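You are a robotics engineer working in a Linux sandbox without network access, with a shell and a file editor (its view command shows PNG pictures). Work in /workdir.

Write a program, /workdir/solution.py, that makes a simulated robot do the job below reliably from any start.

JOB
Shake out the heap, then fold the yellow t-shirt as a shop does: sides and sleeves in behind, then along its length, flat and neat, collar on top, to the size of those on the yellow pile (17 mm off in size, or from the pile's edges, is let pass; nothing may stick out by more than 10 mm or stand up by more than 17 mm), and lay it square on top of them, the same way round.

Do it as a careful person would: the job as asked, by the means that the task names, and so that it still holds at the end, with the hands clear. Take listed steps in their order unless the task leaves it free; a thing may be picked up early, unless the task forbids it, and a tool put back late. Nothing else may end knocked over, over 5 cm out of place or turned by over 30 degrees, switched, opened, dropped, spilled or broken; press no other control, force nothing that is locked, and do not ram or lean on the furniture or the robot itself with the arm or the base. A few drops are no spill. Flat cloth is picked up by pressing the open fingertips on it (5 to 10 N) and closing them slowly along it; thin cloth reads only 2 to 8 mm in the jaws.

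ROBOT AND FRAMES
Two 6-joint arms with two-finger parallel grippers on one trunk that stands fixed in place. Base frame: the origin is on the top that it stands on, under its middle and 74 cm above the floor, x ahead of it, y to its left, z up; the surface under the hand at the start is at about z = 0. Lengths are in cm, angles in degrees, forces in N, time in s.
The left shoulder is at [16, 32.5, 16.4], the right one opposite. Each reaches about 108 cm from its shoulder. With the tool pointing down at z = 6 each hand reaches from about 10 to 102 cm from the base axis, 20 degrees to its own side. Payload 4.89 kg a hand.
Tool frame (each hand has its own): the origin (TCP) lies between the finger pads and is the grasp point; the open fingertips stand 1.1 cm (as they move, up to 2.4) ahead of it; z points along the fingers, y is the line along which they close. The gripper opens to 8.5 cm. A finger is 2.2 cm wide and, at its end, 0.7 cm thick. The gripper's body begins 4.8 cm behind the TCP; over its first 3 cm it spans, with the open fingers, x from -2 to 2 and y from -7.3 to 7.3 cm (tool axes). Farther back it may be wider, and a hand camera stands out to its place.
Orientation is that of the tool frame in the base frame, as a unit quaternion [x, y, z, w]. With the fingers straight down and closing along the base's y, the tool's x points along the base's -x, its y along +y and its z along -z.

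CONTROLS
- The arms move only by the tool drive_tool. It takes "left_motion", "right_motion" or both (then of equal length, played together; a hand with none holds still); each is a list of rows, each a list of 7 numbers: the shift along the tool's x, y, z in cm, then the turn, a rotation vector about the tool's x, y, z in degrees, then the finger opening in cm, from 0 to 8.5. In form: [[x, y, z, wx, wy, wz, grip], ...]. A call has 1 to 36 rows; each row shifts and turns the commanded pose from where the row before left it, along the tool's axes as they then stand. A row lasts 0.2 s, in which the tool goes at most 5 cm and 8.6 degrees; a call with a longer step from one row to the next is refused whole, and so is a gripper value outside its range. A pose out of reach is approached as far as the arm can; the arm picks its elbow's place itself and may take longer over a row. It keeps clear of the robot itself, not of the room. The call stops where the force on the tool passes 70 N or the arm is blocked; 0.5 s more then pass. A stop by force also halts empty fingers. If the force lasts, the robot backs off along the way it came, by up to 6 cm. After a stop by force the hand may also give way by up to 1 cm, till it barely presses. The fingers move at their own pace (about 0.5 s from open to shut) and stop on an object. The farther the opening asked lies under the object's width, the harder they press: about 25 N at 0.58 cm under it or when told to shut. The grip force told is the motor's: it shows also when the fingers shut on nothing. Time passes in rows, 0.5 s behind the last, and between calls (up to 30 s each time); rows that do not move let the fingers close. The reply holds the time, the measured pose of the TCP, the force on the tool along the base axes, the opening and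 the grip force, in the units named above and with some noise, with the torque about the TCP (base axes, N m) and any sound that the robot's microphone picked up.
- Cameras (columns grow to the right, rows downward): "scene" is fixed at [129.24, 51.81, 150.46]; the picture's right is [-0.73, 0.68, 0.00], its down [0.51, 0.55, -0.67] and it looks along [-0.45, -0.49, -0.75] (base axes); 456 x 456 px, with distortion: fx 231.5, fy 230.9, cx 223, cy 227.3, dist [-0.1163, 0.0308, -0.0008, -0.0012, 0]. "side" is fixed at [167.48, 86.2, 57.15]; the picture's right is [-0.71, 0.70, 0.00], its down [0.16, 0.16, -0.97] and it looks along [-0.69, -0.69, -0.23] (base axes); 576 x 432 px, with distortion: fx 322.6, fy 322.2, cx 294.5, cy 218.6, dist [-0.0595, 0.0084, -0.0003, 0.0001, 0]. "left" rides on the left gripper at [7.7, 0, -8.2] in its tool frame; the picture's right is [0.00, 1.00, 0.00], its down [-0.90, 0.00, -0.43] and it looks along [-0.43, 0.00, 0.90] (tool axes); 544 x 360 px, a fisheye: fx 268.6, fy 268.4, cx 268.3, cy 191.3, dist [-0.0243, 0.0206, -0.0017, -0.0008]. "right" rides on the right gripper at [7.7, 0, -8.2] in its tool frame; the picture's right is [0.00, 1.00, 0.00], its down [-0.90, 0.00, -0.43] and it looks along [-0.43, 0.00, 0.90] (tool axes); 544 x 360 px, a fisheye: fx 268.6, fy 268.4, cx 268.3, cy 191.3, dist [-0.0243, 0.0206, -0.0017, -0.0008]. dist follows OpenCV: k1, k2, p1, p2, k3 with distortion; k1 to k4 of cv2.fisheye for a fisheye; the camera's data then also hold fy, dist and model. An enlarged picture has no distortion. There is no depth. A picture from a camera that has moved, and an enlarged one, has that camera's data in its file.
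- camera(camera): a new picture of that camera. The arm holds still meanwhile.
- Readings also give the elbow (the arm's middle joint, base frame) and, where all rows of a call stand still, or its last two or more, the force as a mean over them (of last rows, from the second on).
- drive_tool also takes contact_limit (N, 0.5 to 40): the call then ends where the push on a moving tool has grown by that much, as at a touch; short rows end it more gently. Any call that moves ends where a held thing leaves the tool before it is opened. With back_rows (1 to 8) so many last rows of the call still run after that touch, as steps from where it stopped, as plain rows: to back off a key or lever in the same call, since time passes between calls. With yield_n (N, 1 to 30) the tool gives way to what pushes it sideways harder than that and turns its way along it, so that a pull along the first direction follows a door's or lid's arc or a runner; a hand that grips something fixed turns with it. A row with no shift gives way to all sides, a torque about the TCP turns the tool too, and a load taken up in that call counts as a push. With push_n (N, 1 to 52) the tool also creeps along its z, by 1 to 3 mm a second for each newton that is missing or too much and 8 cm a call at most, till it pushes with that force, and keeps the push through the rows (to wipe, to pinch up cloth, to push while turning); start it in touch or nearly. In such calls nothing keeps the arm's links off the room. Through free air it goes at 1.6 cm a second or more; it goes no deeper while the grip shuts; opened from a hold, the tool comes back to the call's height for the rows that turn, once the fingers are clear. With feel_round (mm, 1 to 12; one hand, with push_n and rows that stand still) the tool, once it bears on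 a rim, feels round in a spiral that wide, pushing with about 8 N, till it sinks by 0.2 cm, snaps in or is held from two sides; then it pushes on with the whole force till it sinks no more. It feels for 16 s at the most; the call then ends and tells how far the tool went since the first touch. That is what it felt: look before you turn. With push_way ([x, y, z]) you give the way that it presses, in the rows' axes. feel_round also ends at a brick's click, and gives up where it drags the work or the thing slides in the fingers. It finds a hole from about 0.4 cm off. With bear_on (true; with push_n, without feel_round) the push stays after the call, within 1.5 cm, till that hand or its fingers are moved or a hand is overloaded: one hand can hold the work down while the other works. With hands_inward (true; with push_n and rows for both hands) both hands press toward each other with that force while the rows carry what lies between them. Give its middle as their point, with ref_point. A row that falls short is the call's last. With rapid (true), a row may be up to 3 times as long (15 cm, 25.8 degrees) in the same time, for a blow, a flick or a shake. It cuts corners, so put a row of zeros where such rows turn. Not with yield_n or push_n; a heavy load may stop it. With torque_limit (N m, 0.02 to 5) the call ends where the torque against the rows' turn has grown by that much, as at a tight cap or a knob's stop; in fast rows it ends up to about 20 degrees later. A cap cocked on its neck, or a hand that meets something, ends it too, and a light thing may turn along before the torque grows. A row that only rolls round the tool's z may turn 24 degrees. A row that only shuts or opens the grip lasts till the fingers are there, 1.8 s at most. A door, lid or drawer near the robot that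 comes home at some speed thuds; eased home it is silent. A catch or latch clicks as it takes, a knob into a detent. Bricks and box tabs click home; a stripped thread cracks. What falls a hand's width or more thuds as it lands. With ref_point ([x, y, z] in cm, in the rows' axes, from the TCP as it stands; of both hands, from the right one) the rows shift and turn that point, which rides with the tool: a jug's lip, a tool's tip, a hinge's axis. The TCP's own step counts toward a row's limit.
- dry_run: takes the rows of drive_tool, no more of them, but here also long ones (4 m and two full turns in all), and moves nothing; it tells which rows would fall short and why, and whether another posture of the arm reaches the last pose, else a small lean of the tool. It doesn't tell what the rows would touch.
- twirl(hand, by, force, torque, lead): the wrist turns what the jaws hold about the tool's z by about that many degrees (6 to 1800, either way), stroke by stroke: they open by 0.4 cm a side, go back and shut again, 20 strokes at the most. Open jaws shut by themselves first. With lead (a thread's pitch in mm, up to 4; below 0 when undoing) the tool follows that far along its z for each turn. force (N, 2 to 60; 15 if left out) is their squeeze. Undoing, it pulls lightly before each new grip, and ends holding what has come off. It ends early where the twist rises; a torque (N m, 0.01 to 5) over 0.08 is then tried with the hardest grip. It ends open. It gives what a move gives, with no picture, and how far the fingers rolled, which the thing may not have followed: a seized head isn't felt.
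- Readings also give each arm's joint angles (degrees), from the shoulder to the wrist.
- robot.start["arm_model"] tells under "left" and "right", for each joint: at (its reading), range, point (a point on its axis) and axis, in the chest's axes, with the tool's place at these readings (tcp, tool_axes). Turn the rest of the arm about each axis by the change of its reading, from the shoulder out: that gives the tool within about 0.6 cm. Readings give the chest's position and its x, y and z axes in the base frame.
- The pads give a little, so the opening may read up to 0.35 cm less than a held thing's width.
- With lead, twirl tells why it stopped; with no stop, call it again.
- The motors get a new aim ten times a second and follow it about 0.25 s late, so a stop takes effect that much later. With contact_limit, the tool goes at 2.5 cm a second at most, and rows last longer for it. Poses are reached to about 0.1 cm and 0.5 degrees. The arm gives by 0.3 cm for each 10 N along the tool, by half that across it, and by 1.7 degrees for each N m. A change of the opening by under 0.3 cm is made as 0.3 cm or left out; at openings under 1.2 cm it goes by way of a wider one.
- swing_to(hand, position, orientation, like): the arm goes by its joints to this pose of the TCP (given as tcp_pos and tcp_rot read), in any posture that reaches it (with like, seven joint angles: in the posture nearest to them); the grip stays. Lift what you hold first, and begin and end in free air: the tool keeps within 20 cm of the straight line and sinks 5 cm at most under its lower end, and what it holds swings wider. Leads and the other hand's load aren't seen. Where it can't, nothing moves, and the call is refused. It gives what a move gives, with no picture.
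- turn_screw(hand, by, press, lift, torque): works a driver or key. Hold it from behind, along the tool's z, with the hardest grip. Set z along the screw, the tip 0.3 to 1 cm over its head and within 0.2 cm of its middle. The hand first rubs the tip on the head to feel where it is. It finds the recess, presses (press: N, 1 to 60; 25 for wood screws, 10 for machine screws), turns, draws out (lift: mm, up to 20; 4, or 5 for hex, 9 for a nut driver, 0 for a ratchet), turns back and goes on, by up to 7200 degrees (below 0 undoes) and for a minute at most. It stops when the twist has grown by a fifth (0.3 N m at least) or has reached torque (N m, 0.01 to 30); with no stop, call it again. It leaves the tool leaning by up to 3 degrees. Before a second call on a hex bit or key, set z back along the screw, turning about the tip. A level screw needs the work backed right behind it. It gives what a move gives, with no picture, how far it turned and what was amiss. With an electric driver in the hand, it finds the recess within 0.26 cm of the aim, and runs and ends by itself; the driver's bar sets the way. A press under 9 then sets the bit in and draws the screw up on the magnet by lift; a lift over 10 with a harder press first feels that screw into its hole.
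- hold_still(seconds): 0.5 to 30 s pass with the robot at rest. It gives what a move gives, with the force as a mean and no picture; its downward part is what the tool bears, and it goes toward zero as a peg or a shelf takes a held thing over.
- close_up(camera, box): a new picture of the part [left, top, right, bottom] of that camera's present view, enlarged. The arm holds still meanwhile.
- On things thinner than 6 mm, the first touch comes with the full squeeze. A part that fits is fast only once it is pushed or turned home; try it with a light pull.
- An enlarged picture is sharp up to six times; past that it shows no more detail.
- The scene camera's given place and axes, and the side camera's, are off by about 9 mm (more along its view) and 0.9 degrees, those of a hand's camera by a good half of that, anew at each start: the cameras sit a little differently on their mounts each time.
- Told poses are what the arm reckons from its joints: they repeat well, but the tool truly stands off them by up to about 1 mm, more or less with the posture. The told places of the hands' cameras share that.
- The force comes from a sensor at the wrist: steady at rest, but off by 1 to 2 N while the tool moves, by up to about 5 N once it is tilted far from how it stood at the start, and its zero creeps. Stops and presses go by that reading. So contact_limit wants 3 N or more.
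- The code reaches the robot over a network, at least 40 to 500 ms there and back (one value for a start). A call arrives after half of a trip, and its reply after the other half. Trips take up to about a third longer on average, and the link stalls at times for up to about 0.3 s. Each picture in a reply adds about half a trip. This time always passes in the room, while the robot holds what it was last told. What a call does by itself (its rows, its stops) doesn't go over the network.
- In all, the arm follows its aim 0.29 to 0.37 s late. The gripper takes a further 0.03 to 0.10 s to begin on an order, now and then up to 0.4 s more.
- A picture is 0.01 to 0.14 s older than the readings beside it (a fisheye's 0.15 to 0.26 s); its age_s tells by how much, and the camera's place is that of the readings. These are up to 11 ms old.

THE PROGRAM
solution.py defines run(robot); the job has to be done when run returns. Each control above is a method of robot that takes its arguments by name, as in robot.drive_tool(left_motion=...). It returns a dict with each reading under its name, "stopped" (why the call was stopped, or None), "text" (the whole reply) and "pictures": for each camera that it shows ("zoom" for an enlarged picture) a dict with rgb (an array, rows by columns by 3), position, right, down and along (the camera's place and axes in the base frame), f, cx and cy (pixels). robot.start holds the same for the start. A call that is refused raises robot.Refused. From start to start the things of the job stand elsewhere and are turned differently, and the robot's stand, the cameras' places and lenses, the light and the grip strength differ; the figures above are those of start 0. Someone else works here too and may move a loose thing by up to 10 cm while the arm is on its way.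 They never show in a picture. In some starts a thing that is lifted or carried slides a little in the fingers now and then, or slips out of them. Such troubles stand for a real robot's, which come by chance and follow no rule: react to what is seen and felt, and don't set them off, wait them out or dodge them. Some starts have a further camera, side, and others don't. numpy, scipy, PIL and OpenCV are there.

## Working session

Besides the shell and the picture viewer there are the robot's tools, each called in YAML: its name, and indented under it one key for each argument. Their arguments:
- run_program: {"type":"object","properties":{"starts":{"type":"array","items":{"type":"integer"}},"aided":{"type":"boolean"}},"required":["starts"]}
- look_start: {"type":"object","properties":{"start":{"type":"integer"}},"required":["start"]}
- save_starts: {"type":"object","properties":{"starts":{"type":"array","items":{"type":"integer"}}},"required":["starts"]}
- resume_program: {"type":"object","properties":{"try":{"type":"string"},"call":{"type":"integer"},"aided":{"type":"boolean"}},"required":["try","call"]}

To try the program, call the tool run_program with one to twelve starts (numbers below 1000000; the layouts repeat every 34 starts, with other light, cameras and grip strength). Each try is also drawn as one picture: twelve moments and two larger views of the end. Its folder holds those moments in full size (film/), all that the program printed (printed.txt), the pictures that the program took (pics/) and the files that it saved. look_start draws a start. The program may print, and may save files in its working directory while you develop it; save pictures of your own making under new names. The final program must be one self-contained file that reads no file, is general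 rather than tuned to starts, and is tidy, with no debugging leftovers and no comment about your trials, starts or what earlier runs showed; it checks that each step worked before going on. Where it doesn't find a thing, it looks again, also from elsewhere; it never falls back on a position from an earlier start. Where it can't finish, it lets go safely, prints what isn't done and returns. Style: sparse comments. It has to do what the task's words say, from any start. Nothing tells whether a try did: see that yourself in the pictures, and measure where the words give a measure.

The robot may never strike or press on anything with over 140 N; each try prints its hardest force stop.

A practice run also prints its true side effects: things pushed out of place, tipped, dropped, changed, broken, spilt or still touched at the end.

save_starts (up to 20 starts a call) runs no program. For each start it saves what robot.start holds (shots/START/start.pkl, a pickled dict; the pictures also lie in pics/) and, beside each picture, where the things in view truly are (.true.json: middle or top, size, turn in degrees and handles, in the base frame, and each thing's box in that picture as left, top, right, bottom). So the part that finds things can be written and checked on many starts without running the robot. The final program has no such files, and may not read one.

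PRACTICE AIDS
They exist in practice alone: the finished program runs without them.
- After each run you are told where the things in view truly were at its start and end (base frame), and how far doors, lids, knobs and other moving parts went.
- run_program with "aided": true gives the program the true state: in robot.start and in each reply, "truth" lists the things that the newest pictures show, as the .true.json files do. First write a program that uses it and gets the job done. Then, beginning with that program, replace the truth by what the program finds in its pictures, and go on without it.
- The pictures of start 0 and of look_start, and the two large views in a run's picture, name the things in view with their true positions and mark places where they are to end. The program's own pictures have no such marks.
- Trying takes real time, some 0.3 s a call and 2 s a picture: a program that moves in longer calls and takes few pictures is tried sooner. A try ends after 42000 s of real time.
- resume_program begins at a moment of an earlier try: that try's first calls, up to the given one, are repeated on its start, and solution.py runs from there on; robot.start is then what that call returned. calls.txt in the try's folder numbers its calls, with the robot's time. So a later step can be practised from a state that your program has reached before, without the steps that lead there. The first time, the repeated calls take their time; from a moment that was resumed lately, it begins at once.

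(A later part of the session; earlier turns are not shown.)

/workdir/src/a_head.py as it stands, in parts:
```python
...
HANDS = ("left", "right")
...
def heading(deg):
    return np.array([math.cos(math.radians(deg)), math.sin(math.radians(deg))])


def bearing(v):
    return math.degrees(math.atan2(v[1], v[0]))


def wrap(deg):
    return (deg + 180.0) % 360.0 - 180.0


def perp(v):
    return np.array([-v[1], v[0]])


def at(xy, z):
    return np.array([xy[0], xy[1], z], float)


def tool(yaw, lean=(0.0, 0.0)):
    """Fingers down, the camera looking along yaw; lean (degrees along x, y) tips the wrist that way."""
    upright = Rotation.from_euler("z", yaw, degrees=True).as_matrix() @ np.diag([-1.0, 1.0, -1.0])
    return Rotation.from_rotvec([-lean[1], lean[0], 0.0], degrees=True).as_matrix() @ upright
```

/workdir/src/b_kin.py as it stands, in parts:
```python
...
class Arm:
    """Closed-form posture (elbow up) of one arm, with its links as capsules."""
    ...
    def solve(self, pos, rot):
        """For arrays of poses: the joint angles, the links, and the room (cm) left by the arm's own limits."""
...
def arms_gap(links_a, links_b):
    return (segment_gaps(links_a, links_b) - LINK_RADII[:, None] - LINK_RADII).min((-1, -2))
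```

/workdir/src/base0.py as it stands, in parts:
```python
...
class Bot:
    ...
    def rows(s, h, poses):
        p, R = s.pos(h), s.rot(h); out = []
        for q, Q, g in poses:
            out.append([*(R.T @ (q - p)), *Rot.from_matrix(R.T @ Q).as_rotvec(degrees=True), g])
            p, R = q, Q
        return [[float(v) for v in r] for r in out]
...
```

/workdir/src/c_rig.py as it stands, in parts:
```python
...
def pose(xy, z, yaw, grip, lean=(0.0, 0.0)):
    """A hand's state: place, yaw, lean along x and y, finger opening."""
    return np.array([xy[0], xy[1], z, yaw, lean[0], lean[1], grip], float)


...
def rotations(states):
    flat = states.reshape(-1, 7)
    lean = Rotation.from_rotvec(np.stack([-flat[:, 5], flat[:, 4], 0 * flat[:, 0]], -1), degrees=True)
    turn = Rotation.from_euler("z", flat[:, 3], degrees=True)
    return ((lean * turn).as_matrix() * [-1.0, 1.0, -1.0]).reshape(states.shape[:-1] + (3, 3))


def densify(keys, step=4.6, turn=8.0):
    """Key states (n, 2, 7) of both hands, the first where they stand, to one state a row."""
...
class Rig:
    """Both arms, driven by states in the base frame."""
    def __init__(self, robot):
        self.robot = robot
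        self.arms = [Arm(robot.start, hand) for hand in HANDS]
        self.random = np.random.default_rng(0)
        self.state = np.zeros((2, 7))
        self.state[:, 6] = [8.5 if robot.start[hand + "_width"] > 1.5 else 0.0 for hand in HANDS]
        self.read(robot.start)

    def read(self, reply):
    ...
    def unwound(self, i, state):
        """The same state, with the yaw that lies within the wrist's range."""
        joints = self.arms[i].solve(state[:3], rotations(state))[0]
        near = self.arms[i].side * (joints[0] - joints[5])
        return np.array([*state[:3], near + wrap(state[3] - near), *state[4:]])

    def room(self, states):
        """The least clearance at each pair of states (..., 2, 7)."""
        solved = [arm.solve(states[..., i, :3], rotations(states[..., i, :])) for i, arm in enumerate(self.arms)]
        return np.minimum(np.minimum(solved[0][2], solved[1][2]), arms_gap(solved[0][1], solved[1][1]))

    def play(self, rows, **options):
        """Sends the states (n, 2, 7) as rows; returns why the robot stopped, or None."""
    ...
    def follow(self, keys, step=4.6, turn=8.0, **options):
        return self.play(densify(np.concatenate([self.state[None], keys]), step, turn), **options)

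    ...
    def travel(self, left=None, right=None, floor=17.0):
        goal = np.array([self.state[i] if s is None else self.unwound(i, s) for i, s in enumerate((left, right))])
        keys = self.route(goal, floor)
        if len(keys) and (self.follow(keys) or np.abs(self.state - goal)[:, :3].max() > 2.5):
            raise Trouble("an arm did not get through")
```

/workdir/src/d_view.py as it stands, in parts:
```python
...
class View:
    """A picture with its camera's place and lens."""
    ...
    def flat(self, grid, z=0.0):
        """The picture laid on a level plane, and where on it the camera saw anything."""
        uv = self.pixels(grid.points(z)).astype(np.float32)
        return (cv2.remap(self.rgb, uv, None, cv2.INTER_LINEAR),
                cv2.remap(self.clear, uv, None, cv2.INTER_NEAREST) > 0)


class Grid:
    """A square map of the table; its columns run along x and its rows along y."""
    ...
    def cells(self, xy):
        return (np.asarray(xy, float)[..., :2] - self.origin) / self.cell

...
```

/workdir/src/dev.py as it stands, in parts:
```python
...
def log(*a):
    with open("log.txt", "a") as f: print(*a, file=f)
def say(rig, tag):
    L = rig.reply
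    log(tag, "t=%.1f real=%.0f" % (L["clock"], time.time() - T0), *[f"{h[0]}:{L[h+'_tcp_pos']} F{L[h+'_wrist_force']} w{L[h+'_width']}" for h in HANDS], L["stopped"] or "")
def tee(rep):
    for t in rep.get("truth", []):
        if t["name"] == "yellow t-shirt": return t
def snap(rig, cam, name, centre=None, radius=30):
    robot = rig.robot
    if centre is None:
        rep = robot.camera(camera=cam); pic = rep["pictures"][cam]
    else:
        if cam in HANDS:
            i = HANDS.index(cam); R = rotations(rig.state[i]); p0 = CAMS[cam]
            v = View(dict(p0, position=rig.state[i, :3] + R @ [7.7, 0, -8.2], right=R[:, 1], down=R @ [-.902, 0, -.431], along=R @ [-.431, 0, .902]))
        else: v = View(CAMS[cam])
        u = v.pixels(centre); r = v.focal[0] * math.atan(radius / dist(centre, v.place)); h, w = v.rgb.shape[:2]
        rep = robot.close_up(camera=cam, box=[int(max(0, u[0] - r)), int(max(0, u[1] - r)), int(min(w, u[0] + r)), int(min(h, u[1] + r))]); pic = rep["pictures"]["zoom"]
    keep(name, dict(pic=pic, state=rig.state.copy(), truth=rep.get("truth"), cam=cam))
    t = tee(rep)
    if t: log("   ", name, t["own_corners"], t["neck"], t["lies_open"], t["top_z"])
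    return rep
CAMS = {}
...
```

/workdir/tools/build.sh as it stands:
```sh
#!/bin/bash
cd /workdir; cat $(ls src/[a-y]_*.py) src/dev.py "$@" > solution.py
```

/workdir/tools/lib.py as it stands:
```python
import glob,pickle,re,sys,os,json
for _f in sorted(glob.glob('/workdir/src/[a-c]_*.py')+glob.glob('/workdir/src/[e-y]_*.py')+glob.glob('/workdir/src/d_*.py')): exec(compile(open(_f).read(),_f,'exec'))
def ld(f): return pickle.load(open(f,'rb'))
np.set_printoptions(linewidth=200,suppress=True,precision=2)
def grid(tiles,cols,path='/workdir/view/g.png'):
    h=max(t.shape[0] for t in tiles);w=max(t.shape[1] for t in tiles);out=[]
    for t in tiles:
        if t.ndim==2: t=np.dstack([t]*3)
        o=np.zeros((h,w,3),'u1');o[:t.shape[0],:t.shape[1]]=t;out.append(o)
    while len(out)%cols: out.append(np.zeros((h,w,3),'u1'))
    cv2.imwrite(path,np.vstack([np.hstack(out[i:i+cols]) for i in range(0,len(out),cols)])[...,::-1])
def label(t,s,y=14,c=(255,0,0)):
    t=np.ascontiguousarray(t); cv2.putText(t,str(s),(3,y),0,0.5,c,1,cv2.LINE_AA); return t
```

View /workdir/view/g.png

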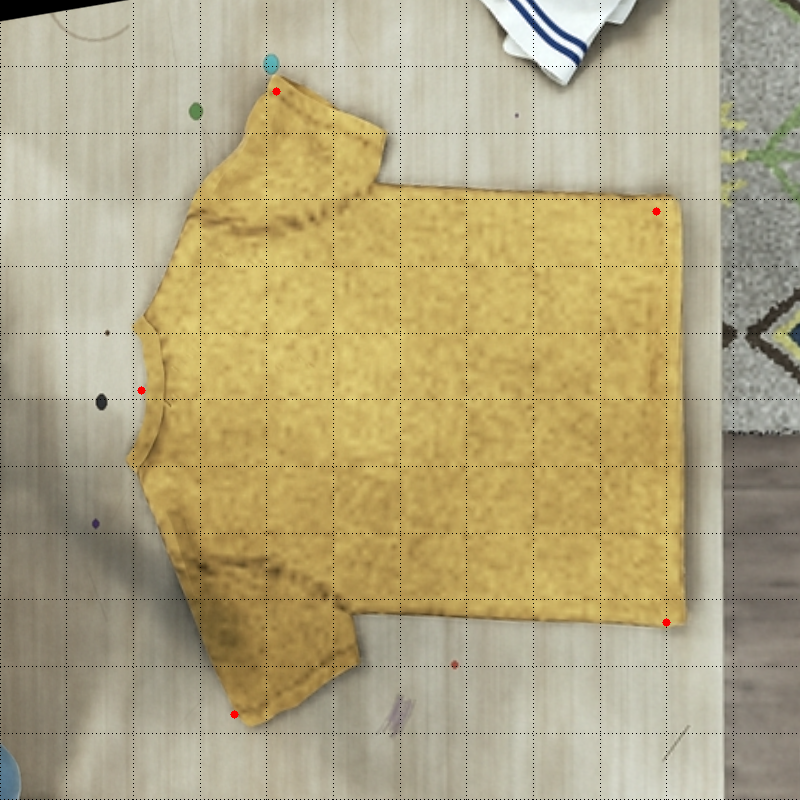

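```bash
cd /workdir; cat > src/e_hands.py <<'E'


# ---------------------------------------------------------------- holding cloth

REACH = 2.4


def finger_reach(opening):
    return math.sqrt(32.66 - (opening / 2 - 0.6) ** 2) - 3.3


def holding(point, yaw, grip, lean=(0.0, 0.0)):
    """The state that has the shut fingertips at this point."""
    place = np.asarray(point, float) - REACH * tool(yaw, lean)[:, 2]
    return pose(place, place[2], yaw, grip, lean)


def fingertips(states):
    return states[..., :3] + REACH * rotations(states)[..., 2]
E
cat > exp/f1.py <<'E'
def unw(rig,st): return np.array([rig.unwound(i,st[i]) for i in (0,1)])
def near_yaw(st,ref):
    st=st.copy(); st[...,3]=ref[:,3]+wrap(st[...,3]-ref[:,3]); return st
def pair(P,axis,grip,splay=15,roll=(0,0)):
    u=np.asarray(axis); yaw=bearing(u)
    return np.array([holding(P[0],yaw-180,grip,u*splay+roll),holding(P[1],yaw,grip,-u*splay+roll)])
def pinch(rig,st,w,z0=0.0):
    up=st.copy(); up[:,2]=12+z0; up[:,6]=w
    rig.travel(*up,floor=12); say(rig,'above')
    up=unw(rig,up)
    def Z(z,g): o=up.copy(); o[:,2]=z; o[:,6]=g; return o
    rig.follow([Z(finger_reach(w)+0.9+z0,w)])
    s=rig.state.copy(); rows=[]
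    for k,g in enumerate([w,w,w,w*.75,w*.5,w*.25,0,0]):
        r=s.copy(); r[:,6]=g; r[:,2]+=0.002*k; rows.append(r)
    rig.play(np.array(rows),push_n=7); say(rig,'pinched')
def look(rig,name,c,r=28):
    rig.travel(pose((c[0]+4,c[1]),46,0,8.5,(10,0)),pose((40,-42),30,60,8.5),floor=14); say(rig,'view')
    return tee(snap(rig,'left',name,at(c,0),r))
def side_fold(rig,pts,o,a,sign,f,w,roll_end,tag):
    """pts: left hand's and right hand's point"""
    n=perp(a)*sign
    axis=a*np.sign((pts[0]-pts[1])@a)
    pinch(rig,pair([at(p,0) for p in pts],axis,w),w)
    d=np.array([(p-o)@n-f-w/2 for p in pts]); base=np.array([p-n*((p-o)@n-f) for p in pts])
    keys=[]
    for t in (25,50,75,100,125,150,180):
        c,s=math.cos(math.radians(t)),math.sin(math.radians(t))
        P=[at(base[i]+n*(d[i]*c+0.7*t/180),0.5+0.9*d[i]*s+1.0*t/180) for i in (0,1)]
        keys.append(near_yaw(pair(P,axis,0,roll=-n*roll_end*t/180),rig.state))
    log('room',rig.room(np.array(keys)).round(1))
    rig.follow(keys[:4],step=3); say(rig,'half'); snap(rig,'side',tag+'mid',at(o+a*20,3),28)
    rig.follow(keys[4:],step=3); say(rig,'over'); snap(rig,'left',tag+'l'); snap(rig,'right',tag+'r')
    e=keys[-1].copy(); e[:,6]=2.5; e[:,2]+=0.05
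    e2=e.copy(); e2[:,2]+=0.05
    e3=e.copy(); e3[:,:2]-=n*3; e3[:,2]+=4
    rig.follow([e,e2,e3]); say(rig,'released')
def run(robot):
    CAMS.update(pickle.loads(CAMDATA))
    rig=Rig(robot)
    o=np.array([19.15,-3.05]); a=heading(-2)
    S=lambda u,v:o+a*u+perp(a)*v
    side_fold(rig,[np.array([33.5,17.2]),np.array([58.7,10.2])],o,a,1,9.45,3.0,35,'L')
    look(rig,'fold1',S(20,0))
    side_fold(rig,[np.array([59.0,-19.2]),np.array([33.0,-24.0])],o,a,-1,9.45,3.0,35,'R')
    look(rig,'fold2',S(20,0))
    snap(rig,'side','fold2s',at(S(20,0),3),28)
E
cat > tools/camdata.py <<'E'
import pickle,sys
s=pickle.load(open(f'/workdir/shots/{sys.argv[1]}/start.pkl','rb'))
import numpy as np
d={k:{**{a:(b.tolist() if isinstance(b,np.ndarray) and a!='rgb' else b) for a,b in p.items() if a!='rgb'},'shape':p['rgb'].shape} for k,p in s['pictures'].items()}
print("CAMDATA=%r\nCAMS.update({k:dict(p,rgb=np.zeros(p['shape'],'u1')) for k,p in CAMDATA.items()})"%d)
print("MODEL=%r"%{k:s[k] for k in ('arm_model','chest position')})
E
python3 tools/camdata.py 2 > exp/cam2.py; cut -c1-300 exp/cam2.py
sed -i 's/    CAMS.update(pickle.loads(CAMDATA))/    for k,v in MODEL.items(): robot.start.setdefault(k,v)/' exp/f1.py
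sed -i 's/        self.read(robot.start)/        self.read(robot.start)/' src/c_rig.py
tools/build.sh exp/cam2.py exp/f1.py; rm -f /tmp/fk/log.txt; python3 tools/fake.py 2; cut -c1-200 /tmp/fk/log.txt
```

```text
CAMDATA={'scene': {'position': [-61.28, -163.11, 75.25], 'right': [0.988, -0.1543, 0.0], 'down': [-0.0493, -0.3159, -0.9475], 'along': [0.1462, 0.9362, -0.3197], 'f': 208.9, 'cx': 223.0, 'cy': 227.3, 'fy': 208.4, 'dist': [-0.1163, 0.0308, -0.0008, -0.0012, 0.0], 'model': 'radial', 'age_s': 0.053, 's
CAMS.update({k:dict(p,rgb=np.zeros(p['shape'],'u1')) for k,p in CAMDATA.items()})
MODEL={'arm_model': {'left': {'at': [26.11, 18.06, 0.0, 75.32, 93.4, 90.01, 26.14], 'range': [[-170.0, 170.0], [-95.0, 112.0], [0.0, 0.0], [2.0, 164.0], [-66.0, 273.0], [-170.0, 170.0], [-175.0, 175.0]], 'point': [[6.0, 42.0, 0.0], [-0.07, 29.61, 0.0], [-0.07, 29.61, 0.0], [17.52, 35.57, 40.41], [52
== start 2
above t=5.3 real=0 l:[32.88, 17.22, 12.0] F[0.0, 0.0, 0.0] w3.0 r:[59.32, 10.18, 12.0] F[0.0, 0.0, 0.0] w3.0 
pinched t=8.7 real=0 l:[32.88, 17.22, 3.25] F[0.0, 0.0, 0.0] w0.4 r:[59.32, 10.18, 3.25] F[0.0, 0.0, 0.0] w0.4 
room [10.4 11.3 10.   8.7  7.   5.5  4.8]
half t=11.0 real=0 l:[32.42, 3.84, 11.91] F[0.0, 0.0, 0.0] w0.4 r:[59.09, 3.97, 6.49] F[0.0, 0.0, 0.0] w0.4 
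    Lmid [[26.9, -10.5, 0.1], [34.1, -9.6, 0.1], [39.7, -19.9, 0.1], [29.3, -2.4, 0.1]] [43.2, -12.3, 0.5] 0.2 11.1
over t=12.9 real=0 l:[32.16, -4.5, 3.39] F[0.0, 0.0, 0.0] w0.4 r:[58.95, 0.68, 3.39] F[0.0, 0.0, 0.0] w0.4 
    Ll [[26.9, -10.5, 0.1], [34.1, -9.6, 0.1], [39.7, -19.9, 0.1], [29.3, -2.4, 0.1]] [43.2, -12.3, 0.5] 0.2 11.1
    Lr [[26.9, -10.5, 0.1], [34.1, -9.6, 0.1], [39.7, -19.9, 0.1], [29.3, -2.4, 0.1]] [43.2, -12.3, 0.5] 0.2 11.1
released t=14.4 real=0 l:[32.05, -7.5, 7.44] F[0.0, 0.0, 0.0] w2.5 r:[58.85, -2.32, 7.44] F[0.0, 0.0, 0.0] w2.5 
view t=18.7 real=0 l:[43.14, -3.75, 46.0] F[0.0, 0.0, 0.0] w8.5 r:[40.0, -42.0, 30.0] F[0.0, 0.0, 0.0] w8.5 
    fold1 [[26.9, -10.5, 0.1], [34.1, -9.6, 0.1], [39.7, -19.9, 0.1], [29.3, -2.4, 0.1]] [43.2, -12.3, 0.5] 0.2 11.1
above t=24.0 real=0 l:[59.62, -19.22, 12.0] F[0.0, 0.0, 0.0] w3.0 r:[32.38, -23.98, 12.0] F[0.0, 0.0, 0.0] w3.0 
pinched t=27.4 real=0 l:[59.62, -19.22, 3.25] F[0.0, 0.0, 0.0] w0.4 r:[32.38, -23.98, 3.25] F[0.0, 0.0, 0.0] w0.4 
room [ 6.7 10.4 10.6  9.9  8.7  7.6  6.7]
half t=29.7 real=0 l:[59.83, -12.87, 6.61] F[0.0, 0.0, 0.0] w0.4 r:[32.85, -10.93, 11.66] F[0.0, 0.0, 0.0] w0.4 
    Rmid [[26.9, -10.5, 0.1], [34.1, -9.6, 0.1], [39.7, -19.9, 0.1], [29.3, -2.4, 0.1]] [43.2, -12.3, 0.5] 0.2 11.1
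over t=31.6 real=0 l:[59.92, -9.47, 3.39] F[0.0, 0.0, 0.0] w0.4 r:[33.16, -2.82, 3.39] F[0.0, 0.0, 0.0] w0.4 
    Rl [[26.9, -10.5, 0.1], [34.1, -9.6, 0.1], [39.7, -19.9, 0.1], [29.3, -2.4, 0.1]] [43.2, -12.3, 0.5] 0.2 11.1
    Rr [[26.9, -10.5, 0.1], [34.1, -9.6, 0.1], [39.7, -19.9, 0.1], [29.3, -2.4, 0.1]] [43.2, -12.3, 0.5] 0.2 11.1
released t=33.1 real=0 l:[60.03, -6.47, 7.44] F[0.0, 0.0, 0.0] w2.5 r:[33.26, 0.17, 7.44] F[0.0, 0.0, 0.0] w2.5 
view t=39.0 real=0 l:[43.14, -3.75, 46.0] F[0.0, 0.0, 0.0] w8.5 r:[40.0, -42.0, 30.0] F[0.0, 0.0, 0.0] w8.5 
    fold2 [[26.9, -10.5, 0.1], [34.1, -9.6, 0.1], [39.7, -19.9, 0.1], [29.3, -2.4, 0.1]] [43.2, -12.3, 0.5] 0.2 11.1
    fold2s [[26.9, -10.5, 0.1], [34.1, -9.6, 0.1], [39.7, -19.9, 0.1], [29.3, -2.4, 0.1]] [43.2, -12.3, 0.5] 0.2 11.1
```

resume_program:
  try: "007_start2"
  call: 22
  aided: true

```text
start 2: the program ran to its end; ended at 116 s after 23 calls; force stops 0; side effects: none; picture: runs/008_start2/film.png
truly, at the start (base frame, cm): yellow t-shirt middle [34.8, -10.1, 3.2], its own corners (two of the hem, then the upper outer ends) [[26.9, -10.5, 0.1], [34.1, -9.6, 0.1], [39.7, -19.9, 0.1], [29.3, -2.4, 0.1]], the middle of its top edge [43.2, -12.3, 0.5], 20% lying open; folded yellow t-shirt middle [33.4, -47.1, 3.9], turned -90.0 degrees; folded yellow t-shirt middle [33.6, -47.7, 1.8], turned -91.0 degrees; stock board middle [33.5, -47.4, 0.4], turned -90.0 degrees; fern print tea towel middle [51.4, 32.2, 2.9], its own corners [[40.6, 35.4, 0.1], [48.2, 25.8, 0.1], [54.9, 26.1, 0.1], [49.9, 41.2, 0.1]], 22% lying open
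truly, at the end (base frame, cm): yellow t-shirt middle [39.7, -3.6, 0.8], its own corners (two of the hem, then the upper outer ends) [[60.5, 2.0, 2.8], [61.0, -10.3, 1.3], [33.9, -8.0, 3.3], [33.1, -0.1, 1.2]], the middle of its top edge [20.0, -2.8, 0.3], 56% lying open; folded yellow t-shirt middle [33.4, -47.1, 3.9], turned -90.0 degrees; folded yellow t-shirt middle [33.6, -47.7, 1.8], turned -91.0 degrees; stock board middle [33.5, -47.4, 0.4], turned -90.0 degrees
```

```bash
cd /workdir; cut -c1-230 runs/008_start2/log.txt; cat > /tmp/a.py <<'E'
exec(open('/workdir/tools/lib.py').read())
import sys
fs=sorted(glob.glob(f'/workdir/runs/{sys.argv[1]}/k*.pkl'))
if len(sys.argv)>3: fs=[f for f in fs if re.search(sys.argv[3],f.split('/')[-1])]
grid([label(ld(f)['pic']['rgb'].copy(),f.split('/')[-1]) for f in fs],int(sys.argv[2]))
E
cp /tmp/a.py tools/show.py; python3 tools/show.py 008_start2 3
```

```text
above t=61.9 real=1321 l:[32.71, 17.33, 12.14] F[-0.1, -1.1, 0.8] w3.04 r:[59.41, 10.05, 11.96] F[-0.3, 0.3, -0.3] w3.04 
pinched t=70.0 real=1430 l:[33.08, 17.28, 2.83] F[-1.1, -0.7, 3.8] w0.15 r:[59.21, 10.38, 2.94] F[0.5, -0.1, 6.3] w0.25 
room [10.4 11.3 10.   8.7  7.   5.5  4.8]
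half t=72.6 real=1463 l:[32.33, 3.81, 11.82] F[-1.2, -0.5, -0.3] w0.15 r:[59.11, 3.92, 6.24] F[0.9, 0.9, -0.5] w0.25 
    Lmid [[59.0, 4.8, 3.6], [59.8, -19.2, 0.4], [27.2, -27.2, 0.5], [32.8, 7.0, 8.8]] [20.0, -2.7, 0.2] 0.79 10.5
over t=75.3 real=1510 l:[32.1, -4.48, 3.35] F[-1.3, -1.5, -0.2] w0.15 r:[58.9, 0.72, 3.39] F[-0.1, 1.2, -0.3] w0.25 
    Ll [[58.9, 2.3, 1.1], [59.8, -19.2, 0.4], [27.2, -27.2, 0.5], [32.8, -0.8, 1.8]] [20.0, -2.8, 0.3] 0.75 3.9
    Lr [[58.9, 2.3, 1.1], [59.8, -19.2, 0.4], [27.2, -27.2, 0.5], [32.8, -0.8, 1.8]] [20.0, -2.8, 0.3] 0.75 3.9
released t=78.1 real=1579 l:[32.19, -7.46, 7.44] F[-2.2, -1.0, -1.0] w2.49 r:[58.88, -2.35, 7.42] F[0.1, 1.2, -0.9] w2.53 
view t=82.7 real=1599 l:[43.17, -3.73, 45.96] F[-1.3, 0.0, -0.6] w8.51 r:[39.82, -41.91, 30.02] F[0.1, 1.7, 0.2] w8.51 
    fold1 [[60.3, 2.7, 2.7], [59.7, -19.2, 0.4], [27.2, -27.2, 0.5], [33.2, -0.7, 1.5]] [20.0, -2.8, 0.3] 0.75 3.9
above t=89.4 real=1615 l:[59.73, -19.21, 11.95] F[-0.8, -0.2, -1.9] w2.93 r:[32.38, -24.04, 11.96] F[-0.8, -0.1, 0.5] w2.93 
pinched t=100.1 real=1768 l:[59.44, -19.14, 2.69] F[-0.8, 2.3, 8.6] w0.25 r:[32.55, -23.93, 2.79] F[-1.7, 0.4, 7.1] w0.21 
room [ 6.7 10.4 10.6  9.9  8.7  7.6  6.7]
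half t=102.7 real=1810 l:[59.77, -12.82, 6.42] F[-0.4, -0.2, -1.0] w0.25 r:[32.86, -10.99, 11.7] F[-0.8, -0.9, 0.8] w0.21 
    Rmid [[60.5, 2.0, 2.9], [60.2, -13.7, 4.0], [33.5, -15.3, 7.5], [33.2, -0.8, 1.5]] [20.0, -3.0, 0.2] 0.6 10.4
over t=105.5 real=1872 l:[59.94, -9.44, 3.36] F[0.6, 1.1, -0.8] w0.25 r:[33.14, -2.86, 3.39] F[-0.5, -0.4, 1.2] w0.21 
    Rl [[60.5, 2.0, 2.9], [60.4, -10.9, 1.3], [33.6, -8.0, 3.4], [33.1, -0.8, 1.3]] [20.0, -3.0, 0.2] 0.56 3.9
    Rr [[60.5, 2.0, 2.9], [60.4, -10.9, 1.3], [33.6, -8.0, 3.4], [33.1, -0.8, 1.3]] [20.0, -3.0, 0.2] 0.56 3.9
released t=108.3 real=1926 l:[60.02, -6.58, 7.45] F[-1.2, 0.7, -0.7] w2.56 r:[33.14, 0.19, 7.46] F[-0.3, -0.1, 0.9] w2.53 
view t=114.4 real=1938 l:[43.14, -3.73, 45.98] F[-0.3, -1.4, -0.6] w8.51 r:[40.23, -41.96, 30.14] F[-0.1, 0.1, -0.5] w8.51 
    fold2 [[60.5, 2.0, 2.8], [61.0, -10.3, 1.3], [33.9, -8.0, 3.3], [33.1, -0.1, 1.2]] [20.0, -2.8, 0.3] 0.56 4.0
    fold2s [[60.5, 2.0, 2.8], [61.0, -10.3, 1.3], [33.9, -8.0, 3.3], [33.1, -0.1, 1.2]] [20.0, -2.8, 0.3] 0.56 4.0
```

View /workdir/view/g.png

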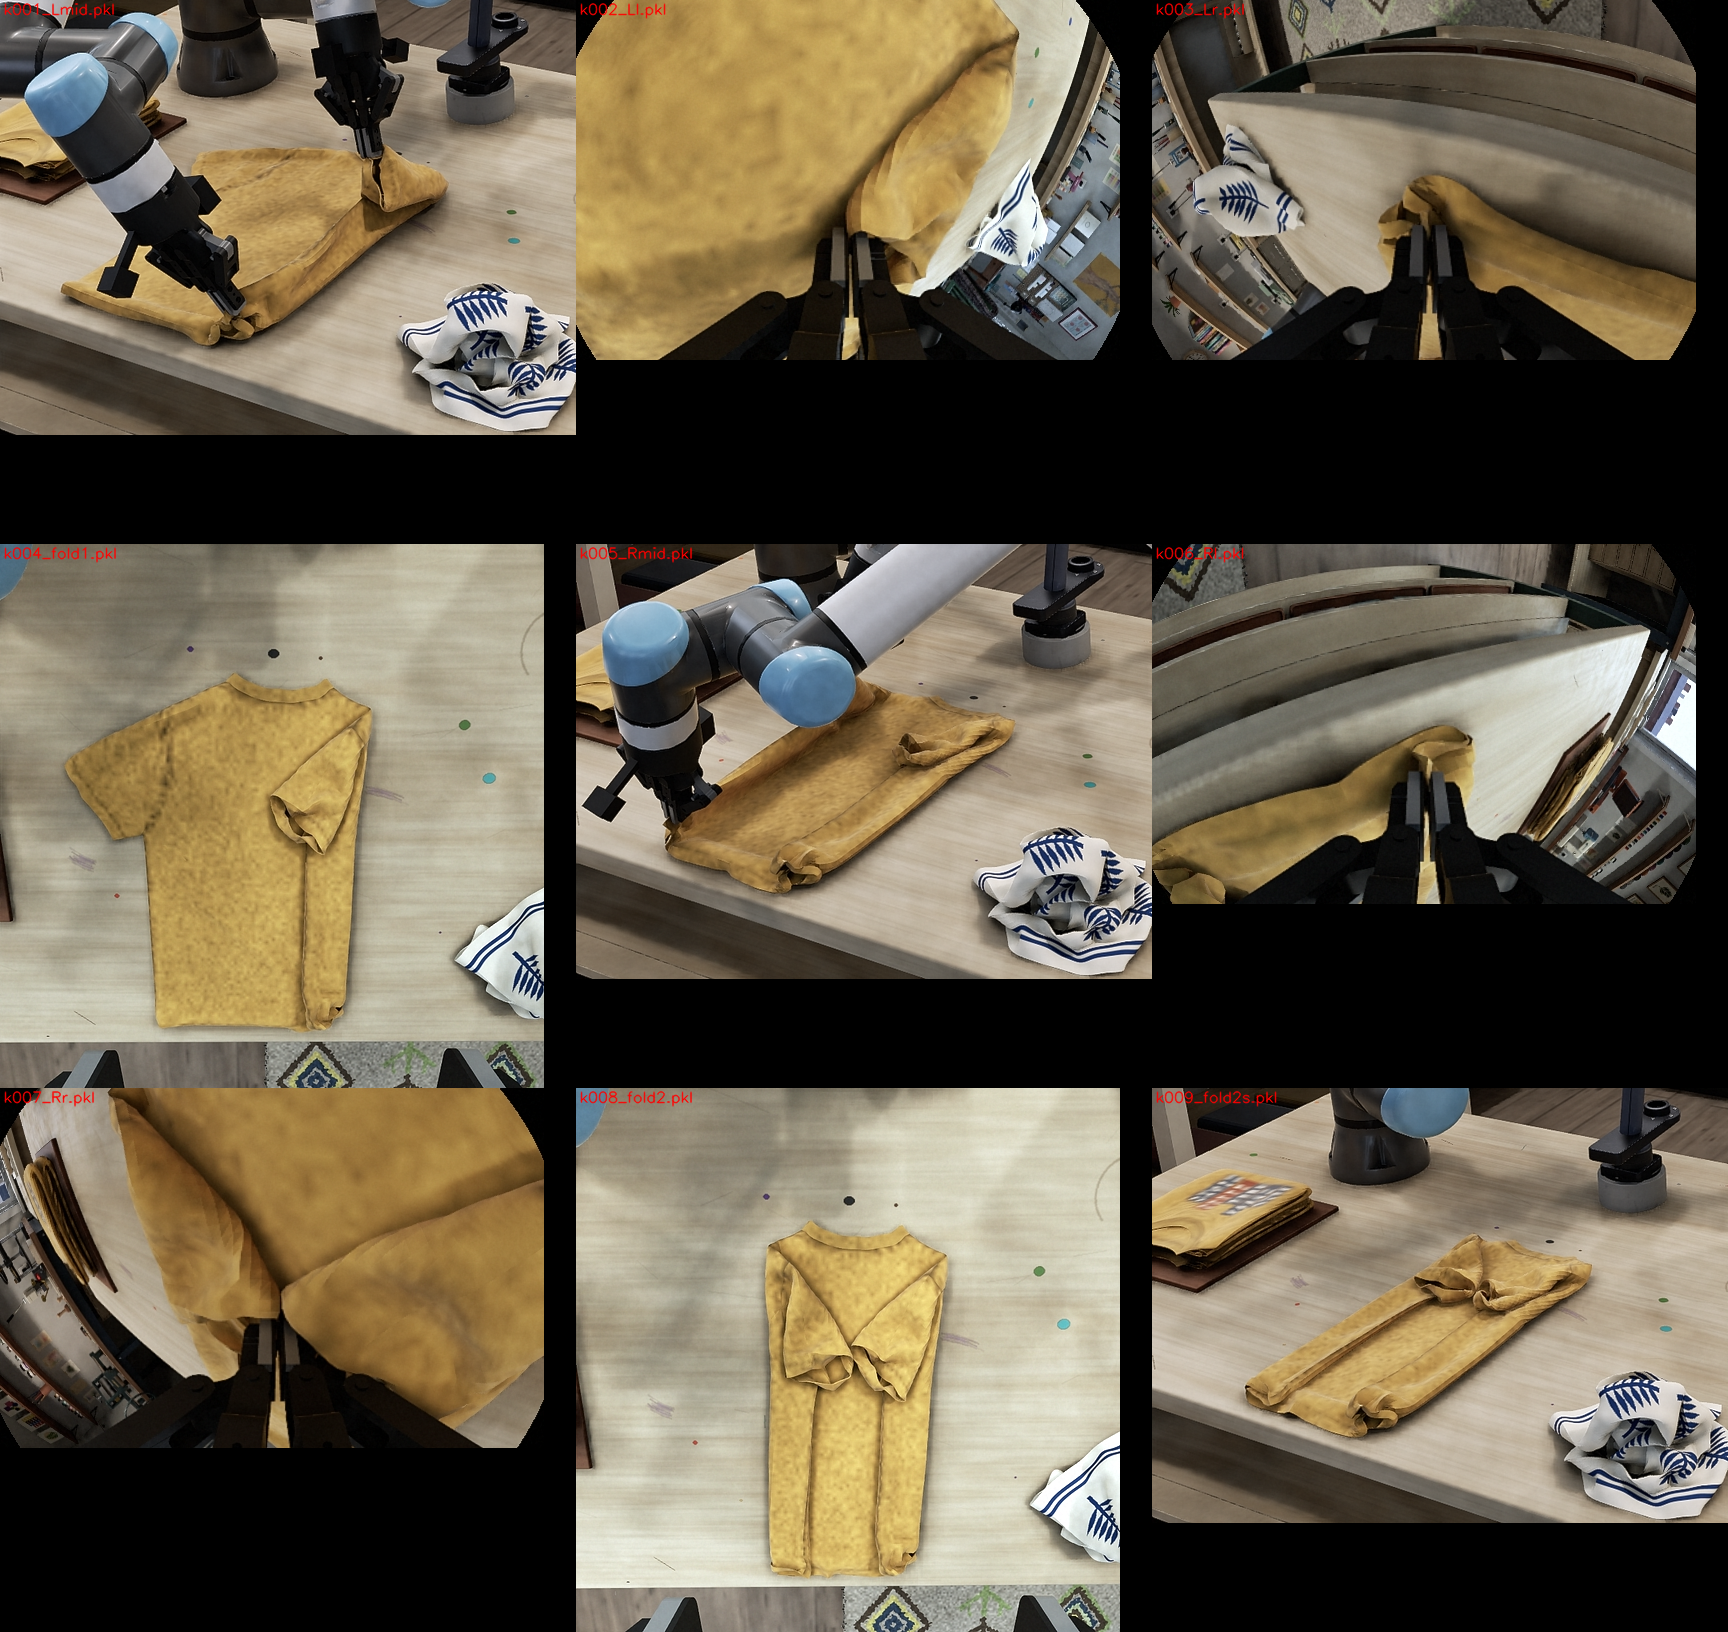

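```bash
cd /workdir; tail -24 runs/008_start2/calls.txt | tr '\n' ';'; cat > tools/top.py <<'E'
exec(open('/workdir/tools/lib.py').read())
tiles=[]
half=float(sys.argv[1]); z=float(sys.argv[2])
for f in sys.argv[3:]:
    d=ld(f); v=View(d['pic']); ts=[t for t in d['truth'] if t['name']=='yellow t-shirt']
    c=np.round(np.array(ts[0]['centre'][:2])/5)*5
    g=Grid(c,half,half/350); im,ok=v.flat(g,z)
    for p in ts[0]['own_corners']+[ts[0]['neck']]: cv2.circle(im,tuple(int(x) for x in g.cells(p)),3,(255,0,0),-1)
    for t in d['truth']:
        if t['name']=='folded yellow t-shirt' and t['centre'][2]>3:
            a=heading(t['yaw']); P=[np.array(t['centre'][:2])+a*sx*t['size'][0]/2+perp(a)*sy*t['size'][1]/2 for sx,sy in((1,1),(1,-1),(-1,-1),(-1,1))]
            cv2.polylines(im,[np.round(g.cells(np.array(P))).astype(np.int32)],True,(0,0,255),1)
    im=np.ascontiguousarray(im[::-1])
    for k in range(-int(half)//5*5,int(half),5):
        p=int((k+half)/g.cell)
        if p<0: continue
        im[::5,p]=0; im[g.size-1-p,::5]=0
        cv2.putText(im,'%d'%(c[0]+k),(p+2,12),0,0.4,(0,0,200)); cv2.putText(im,'%d'%(c[1]+k),(2,g.size-3-p),0,0.4,(0,0,200))
    tiles.append(label(im,f.split('runs/')[-1]+' top %.1f'%ts[0]['top_z'],30)); print(ts[0])
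grid(tiles,min(len(tiles),2 if len(tiles)<5 else 3))
E
python3 tools/top.py 25 0.8 runs/008_start2/k008_fold2.pkl
```

```text
22 57.0 s drive_tool;23 61.9 s drive_tool;24 64.1 s drive_tool;25 70.0 s drive_tool;26 72.6 s drive_tool;27 73.0 s close_up;28 75.3 s drive_tool;29 75.7 s camera;30 76.1 s camera;31 78.1 s drive_tool;32 82.7 s drive_tool;33 83.0 s close_up;34 89.4 s drive_tool;35 90.7 s drive_tool;36 100.1 s drive_tool;37 102.7 s drive_tool;38 103.0 s close_up;39 105.5 s drive_tool;40 105.8 s camera;41 106.3 s camera;42 108.3 s drive_tool;43 114.4 s drive_tool;44 114.7 s close_up;45 115.2 s close_up;{'name': 'yellow t-shirt', 'centre': [39.7, -3.6, 0.8], 'corners': [[61.3, 2.6, 1.0], [22.5, 7.2, 2.0], [20.4, -11.7, 0.5], [60.3, -14.3, 0.6]], 'top_z': 4.0, 'own_corners': [[60.5, 2.0, 2.8], [61.0, -10.3, 1.3], [33.9, -8.0, 3.3], [33.1, -0.1, 1.2]], 'lies_open': 0.56, 'neck': [20.0, -2.8, 0.3]}
```

View /workdir/view/g.png

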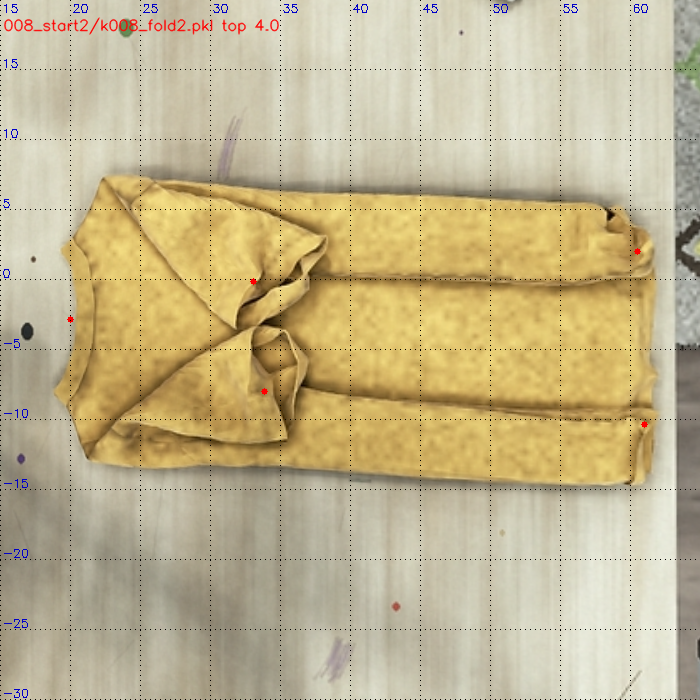

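```bash
cd /workdir; cat > exp/fl.py <<'E'
def unw(rig,st): return np.array([rig.unwound(i,st[i]) for i in (0,1)])
def near_yaw(st,ref):
    st=st.copy(); st[...,3]=ref[:,3]+wrap(st[...,3]-ref[:,3]); return st
def pair(P,axis,grip,splay=15,roll=(0,0)):
    u=np.asarray(axis); yaw=bearing(u); s=np.broadcast_to(splay,2)
    return np.array([holding(P[0],yaw-180,grip,u*s[0]+roll),holding(P[1],yaw,grip,-u*s[1]+roll)])
def pinch(rig,st,w,z0=0.0,push=7):
    up=st.copy(); up[:,2]=12+z0; up[:,6]=w
    rig.travel(*up,floor=12); say(rig,'above')
    up=unw(rig,up)
    def Z(z,g): o=up.copy(); o[:,2]=z; o[:,6]=g; return o
    rig.follow([Z(finger_reach(w)+0.9+z0,w)])
    s=rig.state.copy(); rows=[]
    for k,g in enumerate([w,w,w,w,w*.8,w*.6,w*.4,w*.2,0,0]):
        r=s.copy(); r[:,6]=g; r[:,:2]+=0.06*(k%2==0)*np.array([heading(y) for y in s[:,3]]); rows.append(r)
    rig.play(np.array(rows),push_n=push); say(rig,'pinched'); log(rig.reply.get('text','')[:300])
def look(rig,name,c,r=28):
    rig.travel(pose((c[0]+4,c[1]),46,0,8.5,(10,0)),pose((40,-42),30,60,8.5),floor=14); say(rig,'view')
    return tee(snap(rig,'left',name,at(c,0),r))
def look_pile(rig,name,c,r=20):
    rig.travel(pose((50,5),35,0,8.5),pose((c[0]+4,c[1]),44,0,8.5,(10,0)),floor=18); say(rig,'view')
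    return tee(snap(rig,'right',name,at(c,5),r))
def release(rig,back,grip=2.5,rise=4):
    e=rig.state.copy(); e[:,6]=grip; e[:,2]+=0.06
    e2=e.copy(); e2[:,2]+=0.06
    e3=e.copy(); e3[:,:2]+=back; e3[:,2]+=rise
    rig.follow([e,e2,e3]); say(rig,'released')
def begin(robot):
    for k,v in MODEL.items(): robot.start.setdefault(k,v)
    return Rig(robot)
E
cat > exp/f2.py <<'E'
def run(robot):
    rig=begin(robot)
    o=np.array([19.0,-3.0]); a=heading(-2.2); n=perp(a)
    S=lambda u,v:o+a*u+n*v
    w=4.0; f=22.9
    pinch(rig,pair([at(S(40.7,7.6),0),at(S(40.7,-7.6),0)],n,w),w,z0=0.6)
    d=40.7-w/2-f; keys=[]
    for t in (20,40,60,80,100,120,140,160,180):
        c,s=math.cos(math.radians(t)),math.sin(math.radians(t))
        keys.append(near_yaw(pair([at(S(f+d*c+1.5*t/180,v),0.8+0.85*d*s+2.2*t/180) for v in (7.8,-7.8)],n,0,roll=-a*35*t/180),rig.state))
    log('room',rig.room(np.array(keys)).round(1))
    rig.follow(keys[:5],step=3); say(rig,'half'); snap(rig,'side','hemmid',at(S(22,0),6),22)
    rig.follow(keys[5:],step=3); say(rig,'over')
    release(rig,-a*3)
    look(rig,'fold3',S(12,0),20); snap(rig,'side','fold3s',at(S(12,0),3),18)
    w=5.0
    pinch(rig,pair([at(S(f-1.5,7.4),0),at(S(f-1.5,-7.4),0)],n,w),w,z0=1.5)
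    keys=[near_yaw(pair([at(S(u,v),z) for v in (7.5,-7.5)],n,0),rig.state) for u,z in ((f-2,6),(f-7,16),(f-12,24),(f-12,30))]
    rig.follow(keys,step=3.5); say(rig,'lifted'); snap(rig,'side','hang3',at(S(f-12,0),18),18)
    c=np.array([33.4,-47.1]); b=heading(0); m=perp(b)
    def K(d,z,roll): return near_yaw(pair([at(c+b*(11.45-d)+m*v,5+z) for v in (7.5,-7.5)],m,0,splay=(30,0),roll=-b*roll),rig.state)
    keys=[K(-1,25,0),K(6,20,5),K(12,15,10),K(17,9,15),K(21.5,2.5,20)]
    log('room',rig.room(densify(np.array([rig.state]+keys))).round(1))
    rig.follow(keys[:1],step=4); say(rig,'over pile');  snap(rig,'side','hang4',at(c,15),25)
    rig.follow(keys[1:],step=3); say(rig,'laid'); snap(rig,'side','laid',at(c,8),22)
    release(rig,-b*3,grip=4,rise=6)
    look_pile(rig,'final',c); snap(rig,'side','finals',at(c,6),18)
    rig.travel(None,pose(c+(20,15),16,bearing((-20,-15)),8.5,(20,15)))
    snap(rig,'right','finall')
E
tools/build.sh exp/cam2.py exp/fl.py exp/f2.py; rm -f /tmp/fk/log.txt; python3 tools/fake.py 2; grep -v '^    ' /tmp/fk/log.txt | cut -c1-200 | grep -E 'room|view'
```

```text
== start 2
room [13.1 12.8 12.4 12.  11.3  9.3  5.9  3.   1.5]
view t=17.1 real=0 l:[34.99, -3.46, 46.0] F[0.0, 0.0, 0.0] w8.5 r:[40.0, -42.0, 30.0] F[0.0, 0.0, 0.0] w8.5 
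room [12.7 12.7 12.7 12.7 12.7 12.7 12.7 12.7 11.9  8.8  5.6  8.7 11.5  9.5
view t=45.6 real=0 l:[50.0, 5.0, 35.0] F[0.0, 0.0, 0.0] w8.5 r:[37.4, -47.1, 44.0] F[0.0, 0.0, 0.0] w8.5 
```

```bash
cd /workdir; grep -A2 room /tmp/fk/log.txt | cut -c1-200; sed -i 's/roll=-a\*35\*t/roll=-a*25*t/' exp/f2.py;  tools/build.sh exp/cam2.py exp/fl.py exp/f2.py; rm -f /tmp/fk/log.txt; python3 tools/fake.py 2;  grep -A1 room /tmp/fk/log.txt | cut -c1-200
```

```text
room [13.1 12.8 12.4 12.  11.3  9.3  5.9  3.   1.5]
half t=9.6 real=0 l:[39.51, 4.63, 17.43] F[0.0, 0.0, 0.0] w0.4 r:[38.86, -12.18, 17.43] F[0.0, 0.0, 0.0] w0.4 
    hemmid [[26.9, -10.5, 0.1], [34.1, -9.6, 0.1], [39.7, -19.9, 0.1], [29.3, -2.4, 0.1]] [43.2, -12.3, 0.5] 0.2 11.1
--
room [12.7 12.7 12.7 12.7 12.7 12.7 12.7 12.7 11.9  8.8  5.6  8.7 11.5  9.5
  4.1 -1.8 -8.8 -9.4 -7.3]
over pile t=30.0 real=0 l:[45.85, -38.4, 32.08] F[0.0, 0.0, 0.0] w0.4 r:[45.85, -54.6, 32.4] F[0.0, 0.0, 0.0] w0.4 
== start 2
room [13.2 13.  12.7 12.4 11.9 11.1  7.6  4.5  2.4]
half t=9.6 real=0 l:[39.73, 4.62, 17.5] F[0.0, 0.0, 0.0] w0.4 r:[39.08, -12.19, 17.5] F[0.0, 0.0, 0.0] w0.4 
--
room [12.7 12.7 12.7 12.7 12.7 12.7 12.7 12.7 11.9  8.8  5.6  8.7 11.5  9.5
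  4.1 -1.8 -8.8 -9.4 -7.3]
```

```bash
cd /workdir; cat > /tmp/feas.py <<'E'
exec(open('/workdir/tools/lib.py').read())
import itertools
seen=set()
for s in range(34):
    st=ld(f'/workdir/shots/{s}/start.pkl'); T=json.load(open(f'/workdir/shots/{s}/pics/000_scene.true.json'))['things']
    P=[t for t in T if t['name']=='folded yellow t-shirt']
    if not P: print(s,'none'); continue
    p=max(P,key=lambda t:t['centre'][2]); c=np.array(p['centre'][:2]); b=heading(p['yaw']+90); m=perp(b)
    arms=[Arm(st,h) for h in HANDS]
    out='%2d c(%3.0f,%3.0f) dir %4.0f'%(s,*c,wrap(p['yaw']+90))
    for name,d in (('fold',-10),('collar',9.5)):
        best=None
        for sign in (1,-1):
            opts=[]
            for i,sg in enumerate((sign,-sign)):
                C=[(sp,ro,fl) for sp in range(-20,61,10) for ro in range(-50,61,10) for fl in (0,1)]
                S=np.array([holding(at(c+b*d+m*7.5*sg,7.5),bearing(-m*sg)+180*fl,0,m*sg*sp+b*np.sign(d)*ro) for sp,ro,fl in C])
                j,l,r=arms[i].solve(S[:,:3],rotations(S))
                cost=np.array([abs(sp-10)+abs(ro-20)+5*fl for sp,ro,fl in C]); ok=np.flatnonzero(r>=3)
                ok=ok[np.argsort(cost[ok])][:60]
                opts.append((l[ok],cost[ok],[C[k] for k in ok]))
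            if min(len(o[1]) for o in opts)==0: continue
            g=arms_gap(opts[0][0][:,None],opts[1][0][None]); tot=opts[0][1][:,None]+opts[1][1][None]+1e4*(g<2)
            a_,b_=np.unravel_index(tot.argmin(),tot.shape)
            if tot.min()<1e4 and (best is None or tot.min()<best[0]): best=(int(tot.min()),sign,opts[0][2][a_],opts[1][2][b_])
        out+='  %s %-42s'%(name,best)
    print(out)
E
python3 /tmp/feas.py
```

```text
 0 c( 33, 39) dir  129  fold (0, -1, (10, 20, 0), (10, 20, 0))           collar (95, -1, (20, 10, 0), (-20, -20, 1))      
 1 c( 42, 33) dir  166  fold (0, -1, (10, 20, 0), (10, 20, 0))           collar (30, -1, (10, 20, 0), (10, -10, 0))       
 2 c( 33,-47) dir    0  fold (50, 1, (50, 20, 0), (20, 20, 0))           collar (10, 1, (10, 10, 0), (10, 20, 0))         
 3 c( 34, 44) dir  123  fold (0, -1, (10, 20, 0), (10, 20, 0))           collar (75, -1, (10, 20, 0), (-10, -30, 1))      
 4 c( 34, 38) dir  150  fold (0, -1, (10, 20, 0), (10, 20, 0))           collar (100, -1, (10, 30, 0), (60, -20, 0))      
 5 c( 31, 42) dir  145  fold (0, -1, (10, 20, 0), (10, 20, 0))           collar (150, -1, (10, -30, 0), (-20, -50, 0))    
 6 c( 35, 43) dir  121  fold (0, -1, (10, 20, 0), (10, 20, 0))           collar (75, -1, (10, 20, 0), (-10, -30, 1))      
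 7 c( 42, 37) dir  123  fold (0, -1, (10, 20, 0), (10, 20, 0))           collar (45, -1, (10, 20, 0), (10, -20, 1))       
 8 c( 40, 31) dir  169  fold (0, -1, (10, 20, 0), (10, 20, 0))           collar (30, 1, (10, 20, 0), (0, 0, 0))           
 9 c( 42,-45) dir   32  fold (65, 1, (0, -10, 0), (10, 0, 1))            collar (0, 1, (10, 20, 0), (10, 20, 0))          
10 c( 42, 32) dir  137  fold (0, -1, (10, 20, 0), (10, 20, 0))           collar (45, -1, (10, 20, 1), (10, -20, 0))       
11 c( 34,-50) dir    5  fold (80, 1, (60, 0, 0), (10, 30, 0))            collar (10, 1, (20, 20, 0), (10, 20, 0))         
12 c( 22, -8) dir   41  fold (25, -1, (10, 0, 0), (10, 20, 1))           collar (0, 1, (10, 20, 0), (10, 20, 0))          
13 c( 35, 38) dir  121  fold (0, 1, (10, 20, 0), (10, 20, 0))            collar (75, -1, (10, 10, 0), (-10, -20, 1))      
14 c( 36,-50) dir   24  fold (110, 1, (0, -50, 1), (10, 0, 1))           collar (0, 1, (10, 20, 0), (10, 20, 0))          
15 c( 28,-13) dir   38  fold (10, -1, (10, 10, 0), (10, 20, 0))          collar (0, 1, (10, 20, 0), (10, 20, 0))          
16 c( 37,-50) dir  -21  fold (70, 1, (30, 20, 0), (40, 0, 0))            collar (50, 1, (10, -30, 0), (10, 20, 0))        
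17 c( 44,-44) dir   16  fold (30, 1, (10, 0, 0), (10, 10, 0))            collar (0, 1, (10, 20, 0), (10, 20, 0))          
18 c( 41, 36) dir  152  fold (0, -1, (10, 20, 0), (10, 20, 0))           collar (50, -1, (10, 10, 0), (10, -20, 0))       
19 c( 48,-47) dir  -27  fold (10, 1, (10, 20, 0), (10, 10, 0))           collar (60, 1, (10, -40, 0), (10, 20, 0))        
20 c( 18, -7) dir   45  fold (35, -1, (10, 10, 0), (10, 40, 1))          collar (0, 1, (10, 20, 0), (10, 20, 0))          
21 c( 43,-47) dir   19  fold (55, 1, (10, -20, 0), (10, 10, 1))          collar (0, 1, (10, 20, 0), (10, 20, 0))          
22 c( 36, 42) dir  139  fold (0, -1, (10, 20, 0), (10, 20, 0))           collar (85, -1, (10, -20, 0), (10, -20, 1))      
23 c( 39, 37) dir  123  fold (0, -1, (10, 20, 0), (10, 20, 0))           collar (55, -1, (10, 20, 0), (-10, -10, 1))      
24 c( 38, 41) dir  110  fold (0, 1, (10, 20, 0), (10, 20, 0))            collar (60, -1, (10, 20, 0), (-10, -20, 0))      
25 c( 31,-49) dir   18  fold (125, 1, (0, -40, 1), (10, -30, 0))         collar (0, 1, (10, 20, 0), (10, 20, 0))          
26 c( 42, 32) dir  160  fold (0, -1, (10, 20, 0), (10, 20, 0))           collar (40, -1, (10, 20, 0), (20, -10, 0))       
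27 c( 42, 33) dir  103  fold (0, 1, (10, 20, 0), (10, 20, 0))            collar (30, -1, (10, 20, 0), (0, 0, 0))          
28 none
29 c( 43,-48) dir   20  fold (55, 1, (10, -20, 0), (10, 10, 1))          collar (10, 1, (10, 10, 0), (10, 20, 0))         
30 c( 44, 35) dir  126  fold (0, -1, (10, 20, 0), (10, 20, 0))           collar (45, -1, (10, 20, 1), (0, -10, 0))        
31 c( 34, 43) dir  132  fold (0, -1, (10, 20, 0), (10, 20, 0))           collar (85, -1, (10, 10, 0), (-10, -30, 1))      
32 none
33 c( 39, 32) dir  158  fold (0, -1, (10, 20, 0), (10, 20, 0))           collar (60, -1, (10, 10, 0), (10, -30, 0))       
```

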